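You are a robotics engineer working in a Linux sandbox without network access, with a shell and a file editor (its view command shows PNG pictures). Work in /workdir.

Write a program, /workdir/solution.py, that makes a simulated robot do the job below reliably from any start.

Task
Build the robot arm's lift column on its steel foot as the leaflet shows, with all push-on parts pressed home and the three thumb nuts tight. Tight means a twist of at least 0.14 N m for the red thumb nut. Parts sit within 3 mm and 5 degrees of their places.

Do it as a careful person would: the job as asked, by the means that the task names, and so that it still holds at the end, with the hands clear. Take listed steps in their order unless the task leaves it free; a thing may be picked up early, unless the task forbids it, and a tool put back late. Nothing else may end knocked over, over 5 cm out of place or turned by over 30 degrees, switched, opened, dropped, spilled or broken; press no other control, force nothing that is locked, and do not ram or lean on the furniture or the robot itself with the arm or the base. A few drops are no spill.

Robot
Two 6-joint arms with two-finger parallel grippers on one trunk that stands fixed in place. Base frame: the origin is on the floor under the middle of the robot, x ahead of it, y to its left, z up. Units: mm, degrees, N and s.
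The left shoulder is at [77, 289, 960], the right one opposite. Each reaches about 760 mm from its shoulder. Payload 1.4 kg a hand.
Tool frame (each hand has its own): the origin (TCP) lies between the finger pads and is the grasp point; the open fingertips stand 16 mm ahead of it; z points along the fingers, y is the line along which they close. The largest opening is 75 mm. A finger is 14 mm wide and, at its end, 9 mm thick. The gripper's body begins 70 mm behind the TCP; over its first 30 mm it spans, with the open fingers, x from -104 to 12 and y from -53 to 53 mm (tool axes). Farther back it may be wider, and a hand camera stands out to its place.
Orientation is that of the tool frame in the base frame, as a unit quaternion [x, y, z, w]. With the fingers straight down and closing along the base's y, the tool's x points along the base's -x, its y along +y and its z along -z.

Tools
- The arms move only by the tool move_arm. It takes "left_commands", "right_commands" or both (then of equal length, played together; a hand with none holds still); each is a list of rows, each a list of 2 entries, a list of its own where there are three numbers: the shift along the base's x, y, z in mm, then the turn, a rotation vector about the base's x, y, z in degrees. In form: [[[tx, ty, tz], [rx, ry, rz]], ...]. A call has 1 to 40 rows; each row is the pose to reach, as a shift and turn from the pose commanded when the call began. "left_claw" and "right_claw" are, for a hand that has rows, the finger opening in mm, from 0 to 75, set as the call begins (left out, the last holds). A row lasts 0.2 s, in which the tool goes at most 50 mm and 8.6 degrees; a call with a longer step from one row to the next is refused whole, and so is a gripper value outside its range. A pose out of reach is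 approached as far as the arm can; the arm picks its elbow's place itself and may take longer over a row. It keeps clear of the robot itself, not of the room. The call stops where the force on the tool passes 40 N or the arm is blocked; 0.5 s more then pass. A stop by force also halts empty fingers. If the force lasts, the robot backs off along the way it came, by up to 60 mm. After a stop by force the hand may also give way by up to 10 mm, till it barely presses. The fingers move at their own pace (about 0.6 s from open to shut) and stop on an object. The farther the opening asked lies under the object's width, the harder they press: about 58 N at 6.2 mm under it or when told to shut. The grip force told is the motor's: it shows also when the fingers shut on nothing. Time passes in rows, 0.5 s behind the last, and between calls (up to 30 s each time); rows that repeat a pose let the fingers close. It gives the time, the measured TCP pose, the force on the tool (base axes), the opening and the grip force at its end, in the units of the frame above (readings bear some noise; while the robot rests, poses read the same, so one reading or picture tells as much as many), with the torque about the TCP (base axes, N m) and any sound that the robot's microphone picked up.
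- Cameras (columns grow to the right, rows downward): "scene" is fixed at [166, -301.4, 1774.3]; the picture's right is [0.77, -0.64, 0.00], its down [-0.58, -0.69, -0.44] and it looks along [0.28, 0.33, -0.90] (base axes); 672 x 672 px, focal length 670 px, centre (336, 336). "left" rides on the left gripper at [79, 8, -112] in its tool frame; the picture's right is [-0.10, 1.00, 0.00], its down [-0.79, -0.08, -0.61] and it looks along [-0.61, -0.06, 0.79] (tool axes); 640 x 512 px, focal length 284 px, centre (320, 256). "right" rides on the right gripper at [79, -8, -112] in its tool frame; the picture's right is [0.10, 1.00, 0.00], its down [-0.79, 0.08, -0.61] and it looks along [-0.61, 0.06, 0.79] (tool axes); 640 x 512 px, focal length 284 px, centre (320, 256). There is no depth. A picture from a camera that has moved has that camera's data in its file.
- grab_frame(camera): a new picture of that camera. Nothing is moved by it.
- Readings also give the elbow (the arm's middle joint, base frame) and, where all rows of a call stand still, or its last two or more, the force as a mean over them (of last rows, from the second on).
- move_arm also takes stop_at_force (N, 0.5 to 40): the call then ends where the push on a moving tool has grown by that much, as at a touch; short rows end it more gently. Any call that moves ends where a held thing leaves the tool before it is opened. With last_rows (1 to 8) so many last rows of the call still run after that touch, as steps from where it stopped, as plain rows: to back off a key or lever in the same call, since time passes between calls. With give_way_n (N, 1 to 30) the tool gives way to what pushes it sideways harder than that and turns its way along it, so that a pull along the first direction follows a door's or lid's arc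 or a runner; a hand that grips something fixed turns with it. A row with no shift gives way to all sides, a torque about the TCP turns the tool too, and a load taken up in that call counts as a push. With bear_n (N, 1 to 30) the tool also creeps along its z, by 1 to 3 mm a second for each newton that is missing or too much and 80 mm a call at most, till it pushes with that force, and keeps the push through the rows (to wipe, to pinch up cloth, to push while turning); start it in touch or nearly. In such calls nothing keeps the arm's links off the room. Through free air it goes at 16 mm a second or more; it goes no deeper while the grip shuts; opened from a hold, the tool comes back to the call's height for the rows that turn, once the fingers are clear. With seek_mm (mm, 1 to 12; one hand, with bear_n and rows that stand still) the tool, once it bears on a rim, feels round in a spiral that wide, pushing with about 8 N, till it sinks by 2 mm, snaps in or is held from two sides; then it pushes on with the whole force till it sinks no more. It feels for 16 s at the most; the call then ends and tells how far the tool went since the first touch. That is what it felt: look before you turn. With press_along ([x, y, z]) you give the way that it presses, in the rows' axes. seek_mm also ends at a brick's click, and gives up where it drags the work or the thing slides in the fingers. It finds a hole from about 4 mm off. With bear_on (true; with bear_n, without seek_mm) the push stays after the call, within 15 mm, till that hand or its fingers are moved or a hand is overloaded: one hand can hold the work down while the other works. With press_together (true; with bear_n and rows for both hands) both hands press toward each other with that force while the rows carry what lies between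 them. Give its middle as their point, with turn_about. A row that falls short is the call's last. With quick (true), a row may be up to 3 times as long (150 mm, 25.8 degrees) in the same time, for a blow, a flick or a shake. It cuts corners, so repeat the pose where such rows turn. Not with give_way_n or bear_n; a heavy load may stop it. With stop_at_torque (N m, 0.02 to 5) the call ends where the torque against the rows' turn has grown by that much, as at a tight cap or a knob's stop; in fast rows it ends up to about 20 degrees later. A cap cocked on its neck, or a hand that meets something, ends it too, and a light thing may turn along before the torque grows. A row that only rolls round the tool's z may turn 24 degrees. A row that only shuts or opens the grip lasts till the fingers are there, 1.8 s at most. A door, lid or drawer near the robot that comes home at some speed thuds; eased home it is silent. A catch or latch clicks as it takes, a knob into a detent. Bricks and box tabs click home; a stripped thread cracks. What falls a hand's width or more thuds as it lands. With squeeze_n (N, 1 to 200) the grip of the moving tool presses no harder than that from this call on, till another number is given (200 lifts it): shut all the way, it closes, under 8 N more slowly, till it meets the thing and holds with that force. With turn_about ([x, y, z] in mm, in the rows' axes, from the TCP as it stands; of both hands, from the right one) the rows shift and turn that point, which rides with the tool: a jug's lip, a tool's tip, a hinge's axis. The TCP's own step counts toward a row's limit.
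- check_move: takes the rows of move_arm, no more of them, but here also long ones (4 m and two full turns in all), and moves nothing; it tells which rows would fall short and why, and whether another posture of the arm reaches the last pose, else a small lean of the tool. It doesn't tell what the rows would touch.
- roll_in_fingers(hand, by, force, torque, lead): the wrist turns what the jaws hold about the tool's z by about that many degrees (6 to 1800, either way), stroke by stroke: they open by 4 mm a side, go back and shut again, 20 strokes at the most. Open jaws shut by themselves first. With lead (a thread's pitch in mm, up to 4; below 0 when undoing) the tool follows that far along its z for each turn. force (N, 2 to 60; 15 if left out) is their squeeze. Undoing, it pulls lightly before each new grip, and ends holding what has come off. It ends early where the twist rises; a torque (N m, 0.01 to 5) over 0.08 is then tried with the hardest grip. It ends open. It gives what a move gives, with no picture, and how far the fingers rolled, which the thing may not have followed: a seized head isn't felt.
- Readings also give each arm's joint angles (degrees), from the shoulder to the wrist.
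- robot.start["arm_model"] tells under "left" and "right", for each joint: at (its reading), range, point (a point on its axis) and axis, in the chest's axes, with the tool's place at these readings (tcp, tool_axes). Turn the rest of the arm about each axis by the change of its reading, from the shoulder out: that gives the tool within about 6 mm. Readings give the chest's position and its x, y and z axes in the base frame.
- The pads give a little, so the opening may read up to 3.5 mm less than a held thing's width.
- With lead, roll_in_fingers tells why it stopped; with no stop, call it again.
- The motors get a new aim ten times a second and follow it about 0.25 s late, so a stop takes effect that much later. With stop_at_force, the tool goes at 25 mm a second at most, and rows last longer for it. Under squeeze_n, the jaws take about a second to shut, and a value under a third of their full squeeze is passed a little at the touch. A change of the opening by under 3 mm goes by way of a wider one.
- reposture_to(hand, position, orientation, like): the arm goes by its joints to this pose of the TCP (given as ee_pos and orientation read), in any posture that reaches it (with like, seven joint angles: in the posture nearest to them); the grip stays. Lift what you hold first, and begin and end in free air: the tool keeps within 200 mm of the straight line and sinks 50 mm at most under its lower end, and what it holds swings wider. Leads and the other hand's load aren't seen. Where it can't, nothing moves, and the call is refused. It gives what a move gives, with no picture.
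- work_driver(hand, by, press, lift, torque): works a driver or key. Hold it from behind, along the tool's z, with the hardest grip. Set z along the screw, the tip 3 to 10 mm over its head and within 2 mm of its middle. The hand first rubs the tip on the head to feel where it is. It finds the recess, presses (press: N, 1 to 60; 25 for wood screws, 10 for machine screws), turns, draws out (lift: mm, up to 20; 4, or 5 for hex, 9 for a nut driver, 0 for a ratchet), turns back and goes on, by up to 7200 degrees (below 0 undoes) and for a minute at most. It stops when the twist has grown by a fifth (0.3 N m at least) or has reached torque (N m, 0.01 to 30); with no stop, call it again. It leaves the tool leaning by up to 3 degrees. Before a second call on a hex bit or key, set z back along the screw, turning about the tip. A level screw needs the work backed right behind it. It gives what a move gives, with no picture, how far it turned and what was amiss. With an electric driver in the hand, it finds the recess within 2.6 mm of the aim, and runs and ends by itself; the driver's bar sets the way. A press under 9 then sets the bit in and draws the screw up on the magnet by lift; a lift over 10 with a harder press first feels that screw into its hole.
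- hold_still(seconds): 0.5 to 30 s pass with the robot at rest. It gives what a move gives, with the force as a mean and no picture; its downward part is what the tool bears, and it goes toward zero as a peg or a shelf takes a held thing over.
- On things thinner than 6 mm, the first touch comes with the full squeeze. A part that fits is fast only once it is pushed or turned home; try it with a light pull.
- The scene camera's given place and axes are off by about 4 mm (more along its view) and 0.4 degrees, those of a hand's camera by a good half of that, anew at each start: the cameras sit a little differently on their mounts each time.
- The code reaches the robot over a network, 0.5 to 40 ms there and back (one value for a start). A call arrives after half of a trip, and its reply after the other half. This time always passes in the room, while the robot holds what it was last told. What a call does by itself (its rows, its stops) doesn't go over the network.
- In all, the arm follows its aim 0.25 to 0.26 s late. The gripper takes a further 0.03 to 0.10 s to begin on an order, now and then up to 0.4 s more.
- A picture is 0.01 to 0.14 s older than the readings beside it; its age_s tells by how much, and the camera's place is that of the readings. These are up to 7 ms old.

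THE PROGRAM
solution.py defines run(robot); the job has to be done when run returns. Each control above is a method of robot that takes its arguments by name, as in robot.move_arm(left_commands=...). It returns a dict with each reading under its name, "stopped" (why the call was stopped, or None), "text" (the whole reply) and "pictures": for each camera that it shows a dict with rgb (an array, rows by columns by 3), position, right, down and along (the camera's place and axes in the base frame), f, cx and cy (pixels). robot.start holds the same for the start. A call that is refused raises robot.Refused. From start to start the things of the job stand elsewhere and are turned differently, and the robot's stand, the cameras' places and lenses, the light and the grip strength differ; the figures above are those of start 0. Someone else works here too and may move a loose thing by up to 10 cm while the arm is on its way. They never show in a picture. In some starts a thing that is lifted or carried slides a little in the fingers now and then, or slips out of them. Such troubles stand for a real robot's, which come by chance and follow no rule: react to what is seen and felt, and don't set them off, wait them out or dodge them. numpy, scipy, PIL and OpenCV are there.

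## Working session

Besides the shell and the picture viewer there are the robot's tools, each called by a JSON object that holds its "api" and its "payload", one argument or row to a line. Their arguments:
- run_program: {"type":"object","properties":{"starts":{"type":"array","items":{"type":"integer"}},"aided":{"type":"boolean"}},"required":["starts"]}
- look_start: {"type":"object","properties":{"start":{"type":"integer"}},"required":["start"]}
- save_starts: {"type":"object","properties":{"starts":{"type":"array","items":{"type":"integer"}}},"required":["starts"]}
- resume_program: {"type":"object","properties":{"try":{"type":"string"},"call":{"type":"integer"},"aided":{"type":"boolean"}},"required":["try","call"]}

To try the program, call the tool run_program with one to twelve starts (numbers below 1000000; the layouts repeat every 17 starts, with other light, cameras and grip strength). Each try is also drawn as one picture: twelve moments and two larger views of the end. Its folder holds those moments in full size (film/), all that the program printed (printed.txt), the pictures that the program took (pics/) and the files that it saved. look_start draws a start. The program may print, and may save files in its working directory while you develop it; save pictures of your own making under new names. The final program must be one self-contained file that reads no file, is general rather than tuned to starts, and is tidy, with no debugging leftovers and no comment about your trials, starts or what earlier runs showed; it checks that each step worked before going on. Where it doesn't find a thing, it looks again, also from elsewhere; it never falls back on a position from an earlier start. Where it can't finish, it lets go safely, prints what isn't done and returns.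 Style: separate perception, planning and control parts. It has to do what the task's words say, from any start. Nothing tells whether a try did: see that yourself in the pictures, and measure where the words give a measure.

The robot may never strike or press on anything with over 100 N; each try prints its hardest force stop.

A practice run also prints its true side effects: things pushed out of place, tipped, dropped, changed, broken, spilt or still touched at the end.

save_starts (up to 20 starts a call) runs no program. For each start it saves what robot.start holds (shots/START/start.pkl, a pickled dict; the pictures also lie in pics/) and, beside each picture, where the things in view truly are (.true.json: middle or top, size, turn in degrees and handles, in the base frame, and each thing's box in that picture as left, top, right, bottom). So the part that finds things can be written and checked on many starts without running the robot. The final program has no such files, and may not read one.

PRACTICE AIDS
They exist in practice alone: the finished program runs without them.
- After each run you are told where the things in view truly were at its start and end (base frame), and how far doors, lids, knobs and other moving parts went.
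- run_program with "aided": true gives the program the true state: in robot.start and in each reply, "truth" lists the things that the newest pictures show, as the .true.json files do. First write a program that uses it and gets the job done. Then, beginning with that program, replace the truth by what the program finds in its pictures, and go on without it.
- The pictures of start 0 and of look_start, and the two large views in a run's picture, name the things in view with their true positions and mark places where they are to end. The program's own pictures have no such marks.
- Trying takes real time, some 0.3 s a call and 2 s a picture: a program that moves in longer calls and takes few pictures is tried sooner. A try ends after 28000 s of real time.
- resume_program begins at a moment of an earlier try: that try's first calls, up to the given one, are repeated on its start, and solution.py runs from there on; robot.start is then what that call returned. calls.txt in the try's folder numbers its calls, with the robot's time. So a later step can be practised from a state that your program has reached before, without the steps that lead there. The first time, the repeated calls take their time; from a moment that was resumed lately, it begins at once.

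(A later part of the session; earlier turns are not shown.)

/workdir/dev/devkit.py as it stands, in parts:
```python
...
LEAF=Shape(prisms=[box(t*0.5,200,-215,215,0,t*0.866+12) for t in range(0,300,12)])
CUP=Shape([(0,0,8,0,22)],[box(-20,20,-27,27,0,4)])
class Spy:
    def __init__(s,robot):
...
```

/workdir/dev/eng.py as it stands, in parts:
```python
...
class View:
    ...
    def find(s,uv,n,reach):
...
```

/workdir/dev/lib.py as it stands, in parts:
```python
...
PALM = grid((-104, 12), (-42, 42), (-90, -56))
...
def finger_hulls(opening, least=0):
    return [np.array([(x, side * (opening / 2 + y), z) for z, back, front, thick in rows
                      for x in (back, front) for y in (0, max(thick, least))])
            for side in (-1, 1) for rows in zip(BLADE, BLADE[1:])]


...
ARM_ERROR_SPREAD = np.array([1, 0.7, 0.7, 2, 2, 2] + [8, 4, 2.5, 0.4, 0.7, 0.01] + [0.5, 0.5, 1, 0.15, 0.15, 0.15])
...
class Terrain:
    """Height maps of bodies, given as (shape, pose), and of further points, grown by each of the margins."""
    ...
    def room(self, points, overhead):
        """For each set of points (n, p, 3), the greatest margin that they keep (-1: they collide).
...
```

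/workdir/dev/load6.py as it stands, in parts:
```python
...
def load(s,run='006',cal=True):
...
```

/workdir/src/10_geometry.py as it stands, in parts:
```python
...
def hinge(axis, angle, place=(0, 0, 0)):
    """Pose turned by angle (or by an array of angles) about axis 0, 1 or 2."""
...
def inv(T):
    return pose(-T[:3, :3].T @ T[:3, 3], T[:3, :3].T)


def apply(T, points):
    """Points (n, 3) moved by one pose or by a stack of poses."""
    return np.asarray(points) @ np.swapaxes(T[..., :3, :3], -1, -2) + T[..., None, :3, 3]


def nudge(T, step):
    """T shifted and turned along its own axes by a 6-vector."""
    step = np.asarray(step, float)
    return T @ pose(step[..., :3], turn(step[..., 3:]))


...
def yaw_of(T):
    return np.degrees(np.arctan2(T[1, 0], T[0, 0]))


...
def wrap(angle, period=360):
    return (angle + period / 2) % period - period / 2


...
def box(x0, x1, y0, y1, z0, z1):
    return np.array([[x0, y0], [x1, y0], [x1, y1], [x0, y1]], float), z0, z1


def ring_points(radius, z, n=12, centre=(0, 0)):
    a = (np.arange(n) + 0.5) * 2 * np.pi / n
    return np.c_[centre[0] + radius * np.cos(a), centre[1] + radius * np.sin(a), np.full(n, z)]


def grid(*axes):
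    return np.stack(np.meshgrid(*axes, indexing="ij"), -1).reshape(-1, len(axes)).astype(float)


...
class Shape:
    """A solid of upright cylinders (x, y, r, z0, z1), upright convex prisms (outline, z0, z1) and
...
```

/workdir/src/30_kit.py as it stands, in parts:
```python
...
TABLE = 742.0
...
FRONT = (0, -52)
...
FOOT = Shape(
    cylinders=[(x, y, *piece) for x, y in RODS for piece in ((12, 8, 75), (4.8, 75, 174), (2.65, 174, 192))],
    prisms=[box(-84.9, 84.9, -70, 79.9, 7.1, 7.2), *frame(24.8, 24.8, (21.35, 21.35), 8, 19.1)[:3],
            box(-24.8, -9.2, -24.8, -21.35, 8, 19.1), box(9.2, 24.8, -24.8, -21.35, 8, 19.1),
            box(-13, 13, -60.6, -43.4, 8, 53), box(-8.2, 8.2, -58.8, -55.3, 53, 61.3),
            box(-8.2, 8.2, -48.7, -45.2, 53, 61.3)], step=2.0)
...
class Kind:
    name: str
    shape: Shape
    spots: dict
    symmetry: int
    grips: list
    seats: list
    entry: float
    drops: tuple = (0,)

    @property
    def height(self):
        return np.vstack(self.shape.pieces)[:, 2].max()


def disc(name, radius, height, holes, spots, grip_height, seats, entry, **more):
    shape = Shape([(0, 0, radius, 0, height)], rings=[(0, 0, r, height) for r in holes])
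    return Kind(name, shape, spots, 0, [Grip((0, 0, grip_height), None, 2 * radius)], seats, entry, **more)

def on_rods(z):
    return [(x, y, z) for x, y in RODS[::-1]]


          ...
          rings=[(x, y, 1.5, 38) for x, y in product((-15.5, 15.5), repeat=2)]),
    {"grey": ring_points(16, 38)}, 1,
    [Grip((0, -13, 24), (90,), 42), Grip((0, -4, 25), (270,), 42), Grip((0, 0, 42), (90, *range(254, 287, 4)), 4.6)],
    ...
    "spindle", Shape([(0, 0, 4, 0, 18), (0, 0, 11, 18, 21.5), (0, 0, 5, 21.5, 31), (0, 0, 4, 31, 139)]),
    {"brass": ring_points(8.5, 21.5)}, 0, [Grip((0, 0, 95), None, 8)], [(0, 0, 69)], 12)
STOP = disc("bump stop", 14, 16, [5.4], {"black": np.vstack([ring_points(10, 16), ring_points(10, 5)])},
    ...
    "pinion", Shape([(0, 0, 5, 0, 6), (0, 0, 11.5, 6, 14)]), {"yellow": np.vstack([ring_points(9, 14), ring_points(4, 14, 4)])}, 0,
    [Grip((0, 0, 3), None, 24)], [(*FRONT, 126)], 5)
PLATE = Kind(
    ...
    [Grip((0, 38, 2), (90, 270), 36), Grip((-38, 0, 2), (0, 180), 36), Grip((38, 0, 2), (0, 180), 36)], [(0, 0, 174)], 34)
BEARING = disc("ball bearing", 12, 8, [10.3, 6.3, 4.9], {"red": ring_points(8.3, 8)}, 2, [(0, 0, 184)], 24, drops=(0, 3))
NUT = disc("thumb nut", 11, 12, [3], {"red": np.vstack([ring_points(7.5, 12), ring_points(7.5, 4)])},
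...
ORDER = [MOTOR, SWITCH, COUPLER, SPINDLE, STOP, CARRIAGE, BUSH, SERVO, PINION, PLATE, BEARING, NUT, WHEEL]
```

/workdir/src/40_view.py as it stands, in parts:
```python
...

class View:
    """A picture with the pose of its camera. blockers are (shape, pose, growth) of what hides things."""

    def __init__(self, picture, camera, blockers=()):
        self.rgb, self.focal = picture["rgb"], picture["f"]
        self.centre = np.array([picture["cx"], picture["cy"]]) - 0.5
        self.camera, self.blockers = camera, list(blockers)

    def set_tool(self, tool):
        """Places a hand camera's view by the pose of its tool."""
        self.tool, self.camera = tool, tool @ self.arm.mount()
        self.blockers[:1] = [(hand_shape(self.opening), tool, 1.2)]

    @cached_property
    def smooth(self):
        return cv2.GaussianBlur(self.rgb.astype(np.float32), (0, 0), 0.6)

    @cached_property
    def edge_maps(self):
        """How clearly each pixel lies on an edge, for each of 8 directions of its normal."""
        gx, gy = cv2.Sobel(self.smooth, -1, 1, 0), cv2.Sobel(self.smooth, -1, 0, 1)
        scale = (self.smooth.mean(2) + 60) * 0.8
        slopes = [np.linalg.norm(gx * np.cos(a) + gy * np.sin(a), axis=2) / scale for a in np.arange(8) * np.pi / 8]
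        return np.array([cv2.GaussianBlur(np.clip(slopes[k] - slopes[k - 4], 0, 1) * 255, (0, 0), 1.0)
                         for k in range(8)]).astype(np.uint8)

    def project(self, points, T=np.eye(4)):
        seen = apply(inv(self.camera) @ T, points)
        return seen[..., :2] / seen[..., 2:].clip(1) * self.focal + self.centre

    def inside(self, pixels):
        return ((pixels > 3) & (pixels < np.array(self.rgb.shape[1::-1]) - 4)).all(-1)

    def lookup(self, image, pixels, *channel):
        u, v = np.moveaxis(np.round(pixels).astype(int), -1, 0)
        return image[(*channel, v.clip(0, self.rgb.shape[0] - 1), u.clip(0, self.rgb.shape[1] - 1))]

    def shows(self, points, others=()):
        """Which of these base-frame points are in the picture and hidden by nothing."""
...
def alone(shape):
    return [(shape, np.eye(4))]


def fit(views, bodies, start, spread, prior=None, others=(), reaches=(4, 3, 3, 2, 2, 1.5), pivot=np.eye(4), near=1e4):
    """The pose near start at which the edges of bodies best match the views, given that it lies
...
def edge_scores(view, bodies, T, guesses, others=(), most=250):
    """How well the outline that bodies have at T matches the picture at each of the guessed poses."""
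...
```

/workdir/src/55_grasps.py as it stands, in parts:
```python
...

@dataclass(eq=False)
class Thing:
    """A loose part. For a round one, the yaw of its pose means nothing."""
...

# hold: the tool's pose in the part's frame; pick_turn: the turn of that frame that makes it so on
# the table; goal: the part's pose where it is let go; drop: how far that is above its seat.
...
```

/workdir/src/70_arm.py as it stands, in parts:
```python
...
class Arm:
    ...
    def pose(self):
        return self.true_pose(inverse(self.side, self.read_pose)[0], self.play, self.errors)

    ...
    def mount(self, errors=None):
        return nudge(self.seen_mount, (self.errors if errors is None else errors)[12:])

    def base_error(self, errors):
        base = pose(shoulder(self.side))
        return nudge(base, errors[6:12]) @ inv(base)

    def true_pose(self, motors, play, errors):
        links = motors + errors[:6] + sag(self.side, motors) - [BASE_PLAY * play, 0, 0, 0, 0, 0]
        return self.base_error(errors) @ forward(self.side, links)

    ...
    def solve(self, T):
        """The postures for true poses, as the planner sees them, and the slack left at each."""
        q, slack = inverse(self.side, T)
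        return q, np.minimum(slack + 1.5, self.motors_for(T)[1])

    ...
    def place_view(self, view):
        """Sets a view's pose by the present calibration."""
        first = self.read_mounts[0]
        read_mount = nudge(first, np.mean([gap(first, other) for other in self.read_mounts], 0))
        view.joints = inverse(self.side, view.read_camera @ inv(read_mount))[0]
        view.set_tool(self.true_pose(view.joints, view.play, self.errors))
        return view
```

View /workdir/tmp/a.png

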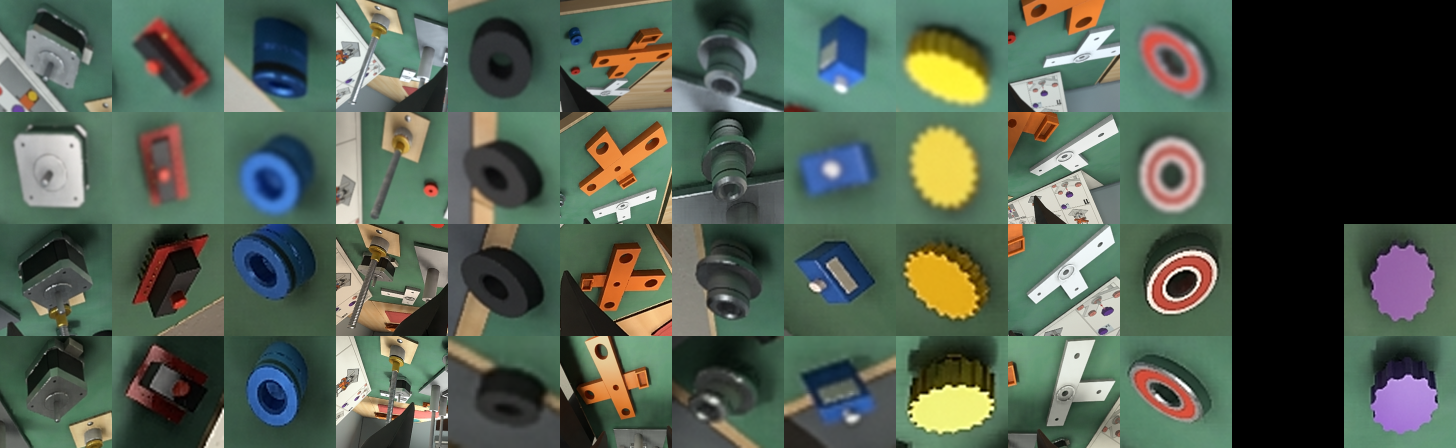

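```bash
cd /workdir; python - <<'E'
p='src/40_view.py'; s=open(p).read()
s=s.replace('''class View:''','''# Ranges of hue (degrees), saturation and brightness.
COLOURS = {"red": (-15, 17, 0.27, 1, 0.09, 1), "orange": (17, 36, 0.5, 1, 0.3, 1), "brass": (32, 56, 0.45, 1, 0.25, 1),
           "yellow": (38, 70, 0.32, 1, 0.55, 1), "blue": (198, 234, 0.38, 1, 0.15, 1), "purple": (245, 300, 0.28, 1, 0.2, 1),
           "black": (-30, 330, 0, 0.27, 0, 0.33), "grey": (-30, 330, 0, 0.19, 0.24, 1), "white": (-30, 330, 0, 0.2, 0.66, 1)}


class View:''')
s=s.replace('''    def project(self''','''    @cached_property
    def colours(self):
        """For each colour, how far each pixel has it."""
        hsv = cv2.cvtColor(self.smooth / 255, cv2.COLOR_RGB2HSV)
        hsv[..., 0] = (hsv[..., 0] + 30) % 360 - 30
        hsv[hsv[..., 2] < 0.09, 1] = 0
        return {name: cv2.blur(cv2.inRange(hsv, limits[::2], tuple(np.add(limits[1::2], 1e-3))), (3, 3))
                for name, limits in COLOURS.items()}

    def project(self''')
s=s.replace('''        self.camera, self.blockers = camera, list(blockers)
''','''        self.camera, self.blockers = camera, list(blockers)
        self.sightings = []
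''')
open(p,'w').write(s)

p='src/70_arm.py'; s=open(p).read()
s=s.replace("(self.errors if errors is None else errors)[12:])","(self.errors if errors is None else errors)[..., 12:])")
s=s.replace("nudge(base, errors[6:12])","nudge(base, errors[..., 6:12])").replace("motors + errors[:6] + sag","motors + errors[..., :6] + sag")
open(p,'w').write(s)

p='src/10_geometry.py'; s=open(p).read()
s=s.replace('''    return pose(-T[:3, :3].T @ T[:3, 3], T[:3, :3].T)''','''    R = np.swapaxes(T[..., :3, :3], -1, -2)
    return pose(-(R @ T[..., :3, 3:])[..., 0], R)''')
open(p,'w').write(s)

p='src/30_kit.py'; s=open(p).read()
s=s.replace("    drops: tuple = (0,)\n","    drops: tuple = (0,)\n    lean: float = 0.3\n    rest: float = 0\n")
s=s.replace('''[:, 2].max()
''','''[:, 2].max()

    @property
    def radius(self):
        return np.linalg.norm(np.vstack(self.shape.pieces)[:, :2], axis=1).max()
''')
s=s.replace("[(0, 0, 69)], 12)","[(0, 0, 69)], 12, lean=2, rest=4)").replace("[(*FRONT, 126)], 5)","[(*FRONT, 126)], 5, lean=8)")
s=s.replace('''{"grey": ring_points(16, 38)}''','''{"grey": ring_points(16, 38), "black": grid((-20.5, 20.5), (-10, 10), (15, 23))[:, [1, 0, 2]]}''')
s=s.replace('''{"red": ring_points(8.3, 8)}''','''{"red": ring_points(8.3, 8)}''')
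s+='''
STAND = Kind("foot", FOOT, {"grey": grid((-75, -35, 35, 75), (-62, -30, 35, 72), [7])}, 1, [], [()], 0)
CUP = Shape([(0, 0, 8, 0, 22)], [box(-20, 20, -27, 27, 0, 4)])
'''
open(p,'w').write(s)
E
cat > src/43_find.py <<'E'
# ======================================================================================
# Perception: finding things, and calibrating the arms by them
# ======================================================================================

@dataclass(eq=False)
class Thing:
    """Something that lies on the table. For a round one, the yaw of its pose means nothing."""
    kind: Kind
    pose: np.ndarray
    relays: int = 0


def colour_scores(view, kind, T, guesses, others=()):
    """How far the picture has a kind's colours where it should, at each of the guessed poses."""
    scores = []
    for colour, spots in kind.spots.items():
        spots = spots[view.shows(apply(T, spots), [(kind.shape, T, -1.0), *others])]
        scores += list(view.lookup(view.colours[colour], view.project(spots, guesses)).T / 255)
    return np.mean(scores, 0) if scores else np.zeros(len(guesses))


def search(views, kind, T, shifts, yaws=(0,), others=()):
    """Of the poses made from T by these base-frame shifts and own yaws, the likeliest, with its score."""
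    best = (-1, T)
    for yaw in yaws:
        turned = T @ hinge(2, yaw)
        guesses = pose(shifts) @ turned
        scores = np.mean([edge_scores(view, alone(kind.shape), turned, guesses, others, 120)
                          + 0.6 * colour_scores(view, kind, turned, guesses, others) for view in views], 0)
        best = max(best, (scores.max(), guesses[scores.argmax()]), key=lambda pair: pair[0])
    return best


def locate(views, kind, T, reach, turn_reach=0, others=()):
    """Fits a thing that lies within reach of T, turned by up to turn_reach. The fit's quality
    counts edges and colours alike."""
    pixel = min(np.linalg.norm(view.camera[:3, 3] - T[:3, 3]) / view.focal for view in views)
    turn_reach = min(turn_reach, 180 / kind.symmetry) if kind.symmetry else 0
    for step in (max(2.5 * pixel, kind.radius / 12), 1.2 * pixel)[reach < 8 * pixel and turn_reach < 20:]:
        turn_step = np.clip(2 * np.degrees(step / kind.radius), 2, 15)
        steps = np.arange(-int(reach / step), int(reach / step) + 1) * step
        yaws = np.arange(-int(turn_reach / turn_step), int(turn_reach / turn_step) + 1) * turn_step
        T = search(views, kind, T, grid(steps, steps, [0]), yaws, others)[1]
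        reach, turn_reach = 1.5 * step, turn_step * bool(kind.symmetry)
    level = hinge(2, yaw_of(T), (*T[:2, 3], TABLE + kind.rest))
    spread = [4, 4, 1 + kind.lean / 8, kind.lean, kind.lean, 6 if kind.symmetry else 1e-3]
    result = fit(views, alone(kind.shape), T, spread, level, others, (3, 3, 2, 2, 1.5))
    colour = np.mean([colour_scores(view, kind, result.pose, result.pose[None], others) for view in views])
    return result._replace(quality=np.sqrt(result.quality * colour))


def showing(views, kind, T, others=()):
    """The views that show most of a thing, the nearest first."""
    points = apply(T, kind.shape.points[::len(kind.shape.points) // 30 + 1])
    views = [view for view in views if view.shows(points, others).mean() > 0.8]
    return sorted(views, key=lambda view: np.linalg.norm(view.camera[:3, 3] - T[:3, 3]) / np.sqrt(view.steepness(T)))


SWEEP_CORNER, SWEEP_SIZE, SWEEP_CELL = np.array([140, -520]), (330, 520), 2.0


def colour_peaks(views, kind, count):
    """The places on the table where the views best agree on a patch of a kind's first colour."""
    colour, spots = next(iter(kind.spots.items()))
    height = TABLE + kind.rest + spots[:, 2].max()
    plane = np.array([[0, SWEEP_CELL, SWEEP_CORNER[0]], [SWEEP_CELL, 0, SWEEP_CORNER[1]], [0, 0, height], [0, 0, 1]])
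    total, cover = np.zeros((2, *SWEEP_SIZE), np.float32)
    for view in views:
        lens = np.array([[view.focal, 0, view.centre[0]], [0, view.focal, view.centre[1]], [0, 0, 1]])
        mapping = lens @ inv(view.camera)[:3] @ plane
        depth = mapping[2, 0] * np.arange(SWEEP_SIZE[1]) + mapping[2, 1] * np.arange(SWEEP_SIZE[0])[:, None] + mapping[2, 2]
        has, clear = (cv2.warpPerspective(image, mapping, SWEEP_SIZE[::-1], flags=cv2.INTER_LINEAR | cv2.WARP_INVERSE_MAP)
                      for image in (view.colours[colour], view.clear))
        weight = clear / 255 * (depth > 30) * (300 / depth.clip(250)) ** 2
        total += weight * has / 255
        cover += weight
    share = total / (cover + 0.1)
    size = np.linalg.norm(spots[:, :2], axis=1).mean() / SWEEP_CELL
    heat = cv2.GaussianBlur(share, (0, 0), 0.7 * size) - cv2.GaussianBlur(share, (0, 0), 1.8 * size)
    cells = np.argwhere((heat == cv2.dilate(heat, np.ones((13, 13)))) & (heat > 0.02))
    cells = cells[np.argsort(-heat[tuple(cells.T)])[:count]]
    return [pose([*(SWEEP_CORNER + cell * SWEEP_CELL), TABLE + kind.rest]) for cell in cells]


def detect(views, wanted, known):
    """Finds things on the table, given how many of each kind are wanted and the bodies that are known."""
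    others = [(shape, T, 1.0) for shape, T in known]
    ground, finds = Terrain(known), []
    for kind, count in sorted(wanted.items(), key=lambda item: item[0].symmetry > 0):
        for T in colour_peaks(views, kind, count + 8):
            taken = [find for find in finds if find[0] > SURE and np.linalg.norm(find[2][:2, 3] - T[:2, 3]) < 14]
            best = showing(views, kind, T, others)[:3]
            if best and not taken and ground.room(apply(T, [(0, 0, 5)])[None], 0)[0] >= 0:
                result = locate(best, kind, T, 6 + kind.radius / 3, 180, others)
                finds.append((result.quality - 0.1 * (len(best) == 1), kind, result.pose))
            if sum(find[0] > SURE and find[1] is kind for find in finds) >= count:
                break
    things = []
    for quality, kind, T in sorted(finds, key=lambda find: -find[0]):
        apart = all(np.linalg.norm(thing.pose[:2, 3] - T[:2, 3]) > 17 for thing in things)
        if quality > LIKELY and apart and sum(thing.kind is kind for thing in things) < wanted[kind]:
            things.append(Thing(kind, T))
            things[-1].quality = quality
    detect.finds = finds
    return things


SURE, LIKELY = 0.8, 0.45


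def sight(view, thing, seen):
    """Notes where a view shows a thing, for the calibration."""
    marks = np.array([(0, 0, min(0.7 * thing.kind.height, 25))])
    if thing.kind is STAND:
        marks = np.vstack([grid((-80, 0, 80), (-65, 75), [7]), on_rods(75), on_rods(180)])
    pixels = view.project(marks, seen)
    view.sightings.append((thing, marks[view.inside(pixels)], pixels[view.inside(pixels)]))


def calibrate(arms, views):
    """Fits the errors of both arms, and the places of the things, to all sightings."""
    things = list({thing: 0 for view in views for thing, *_ in view.sightings})
    n, shifts = len(ARM_ERROR_SPREAD), pose(np.eye(3)[:2] * 0.1)
    stiffness = 1 / np.r_[ARM_ERROR_SPREAD, ARM_ERROR_SPREAD, np.tile([30, 30, 10], len(things))] ** 2
    for tolerance in (30, 5, 2, 1.5):
        normal = np.diag(stiffness)
        pull = -stiffness * np.r_[arms[0].errors, arms[1].errors, np.zeros(3 * len(things))]
        for view in (view for view in views if view.sightings):
            errors = view.arm.errors + 0.1 * np.eye(n + 1, n)
            cameras = view.arm.true_pose(view.joints, view.play, errors) @ view.arm.mount(errors)
            rows, misses, noise = [], [], []
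            for thing, marks, pixels in view.sightings:
                moved = np.array([*(shifts @ thing.pose), thing.pose @ hinge(2, 0.1)])
                seen = apply(np.vstack([inv(cameras[-1]) @ moved, inv(cameras) @ thing.pose]), marks)
                seen = (seen[..., :2] / seen[..., 2:] * view.focal + view.centre).reshape(len(seen), -1)
                slopes, row = (seen[:-1] - seen[-1]).T / 0.1, np.zeros((pixels.size, len(stiffness)))
                row[:, 2 * n + 3 * things.index(thing):][:, :3] = slopes[:, :3]
                row[:, n * arms.index(view.arm):][:, :n] = slopes[:, 3:]
                rows.append(row)
                misses.append(pixels.ravel() - seen[-1])
                noise += [0.3 * (1 + (misses[-1] ** 2).mean() / tolerance ** 2) ** 2] * pixels.size
            rows = np.vstack(rows)
            wobble = rows[:, n * arms.index(view.arm):][:, :6] * 0.08
            weighted = np.linalg.solve(np.diag(noise) + wobble @ wobble.T, rows).T
            normal += weighted @ rows
            pull += weighted @ np.concatenate(misses)
        step = np.linalg.solve(normal, pull)
        for arm, change in zip(arms, step[:2 * n].reshape(2, n)):
            arm.errors = arm.errors + change
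        for thing, (x, y, yaw) in zip(things, step[2 * n:].reshape(-1, 3)):
            thing.pose = pose((x, y, 0)) @ thing.pose @ hinge(2, yaw)
    for view in views:
        view.arm.place_view(view)
E
rm src/45_calib.py; python - <<'E'
p='/workdir/src/55_grasps.py'; s=open(p).read()
a=s.index('@dataclass(eq=False)\nclass Thing'); b=s.index("# hold: the tool's")
s=s[:a]+s[b:]; open(p,'w').write(s)
p='/workdir/src/40_view.py'; s=open(p).read()
s=s.replace('''    def project(self''','''    @cached_property
    def clear(self):
        """255 where the hand itself isn't in the picture."""
        mask = np.full(self.rgb.shape[:2], 255, np.uint8)
        for hull in finger_hulls(self.opening) + [PALM]:
            cv2.fillConvexPoly(mask, cv2.convexHull(self.project(hull, self.tool).astype(np.int32)), 0)
        return cv2.erode(mask, np.ones((9, 9)))

    def steepness(self, T):
        """The sine of the angle at which the camera looks down on T."""
        sight = self.camera[:3, 3] - T[:3, 3]
        return max(sight[2] / np.linalg.norm(sight), 0.05)

    def project(self''')
open(p,'w').write(s)
p='/workdir/dev/devkit.py'; s=open(p).read()
s=s.replace("CUP=Shape([(0,0,8,0,22)],[box(-20,20,-27,27,0,4)])\n",""); open(p,'w').write(s)
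E
cd dev; python build.py; cat > t11.py <<'E'
from load6 import *
for s in map(int,sys.argv[1:]):
    arms,b,V=load(s); rng=np.random.default_rng(s)
    V=sorted(V,key=lambda v:-v.camera[2,3])[:len(V)//2]; V=[V[k] for k in rng.permutation(len(V))[:14]]
    t0=time.time(); T=detect(V,{k:len(k.seats) for k in ORDER},[(FOOT,b.foot)]); print('start',s,len(T),round(time.time()-t0,1),'s')
    out=[]
    for t in T:
        d=[(np.linalg.norm(x.pose[:2,3]-t.pose[:2,3]),wrap(yaw_of(x.pose)-yaw_of(t.pose),360/max(t.kind.symmetry,1))*bool(t.kind.symmetry)) for x in b.loose if x.kind is t.kind]
        d=min(d) if d else (-1,0)
        out.append(f'{t.kind.name[:6]} {t.quality:.2f} {d[0]:.1f}/{d[1]:.0f}')
    print('  ','; '.join(out))
    rest=[f for f in detect.finds if all(np.linalg.norm(f[2][:2,3]-t.pose[:2,3])>8 or t.kind is not f[1] for t in T)]
    print('   false:','; '.join(f'{f[1].name[:6]} {f[0]:.2f} {f[2][:2,3].round()}' for f in sorted(rest,key=lambda f:-f[0])[:6]))
    print('   missed:',[(x.kind.name,x.pose[:2,3].round().tolist()) for x in b.loose if not any(t.kind is x.kind and np.linalg.norm(x.pose[:2,3]-t.pose[:2,3])<8 for t in T)])
E
python t11.py 0 5 11 3
```

```text
Traceback (most recent call last):
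  File "/workdir/dev/t11.py", line 5, in <module>
    t0=time.time(); T=detect(V,{k:len(k.seats) for k in ORDER},[(FOOT,b.foot)]); print('start',s,len(T),round(time.time()-t0,1),'s')
                      ~~~~~~^^^^^^^^^^^^^^^^^^^^^^^^^^^^^^^^^^^^^^^^^^^^^^^^^^^
  File "/workdir/dev/lib.py", line 734, in detect
    result = locate(best, kind, T, 6 + kind.radius / 3, 180, others)
  File "/workdir/dev/lib.py", line 679, in locate
    for step in (max(2.5 * pixel, kind.radius / 12), 1.2 * pixel)[reach < 8 * pixel and turn_reach < 20:]:
                ~~~~~~~~~~~~~~~~~~~~~~~~~~~~~~~~~~~~~~~~~~~~~~~~~^^^^^^^^^^^^^^^^^^^^^^^^^^^^^^^^^^^^^^^^
TypeError: slice indices must be integers or None or have an __index__ method
```

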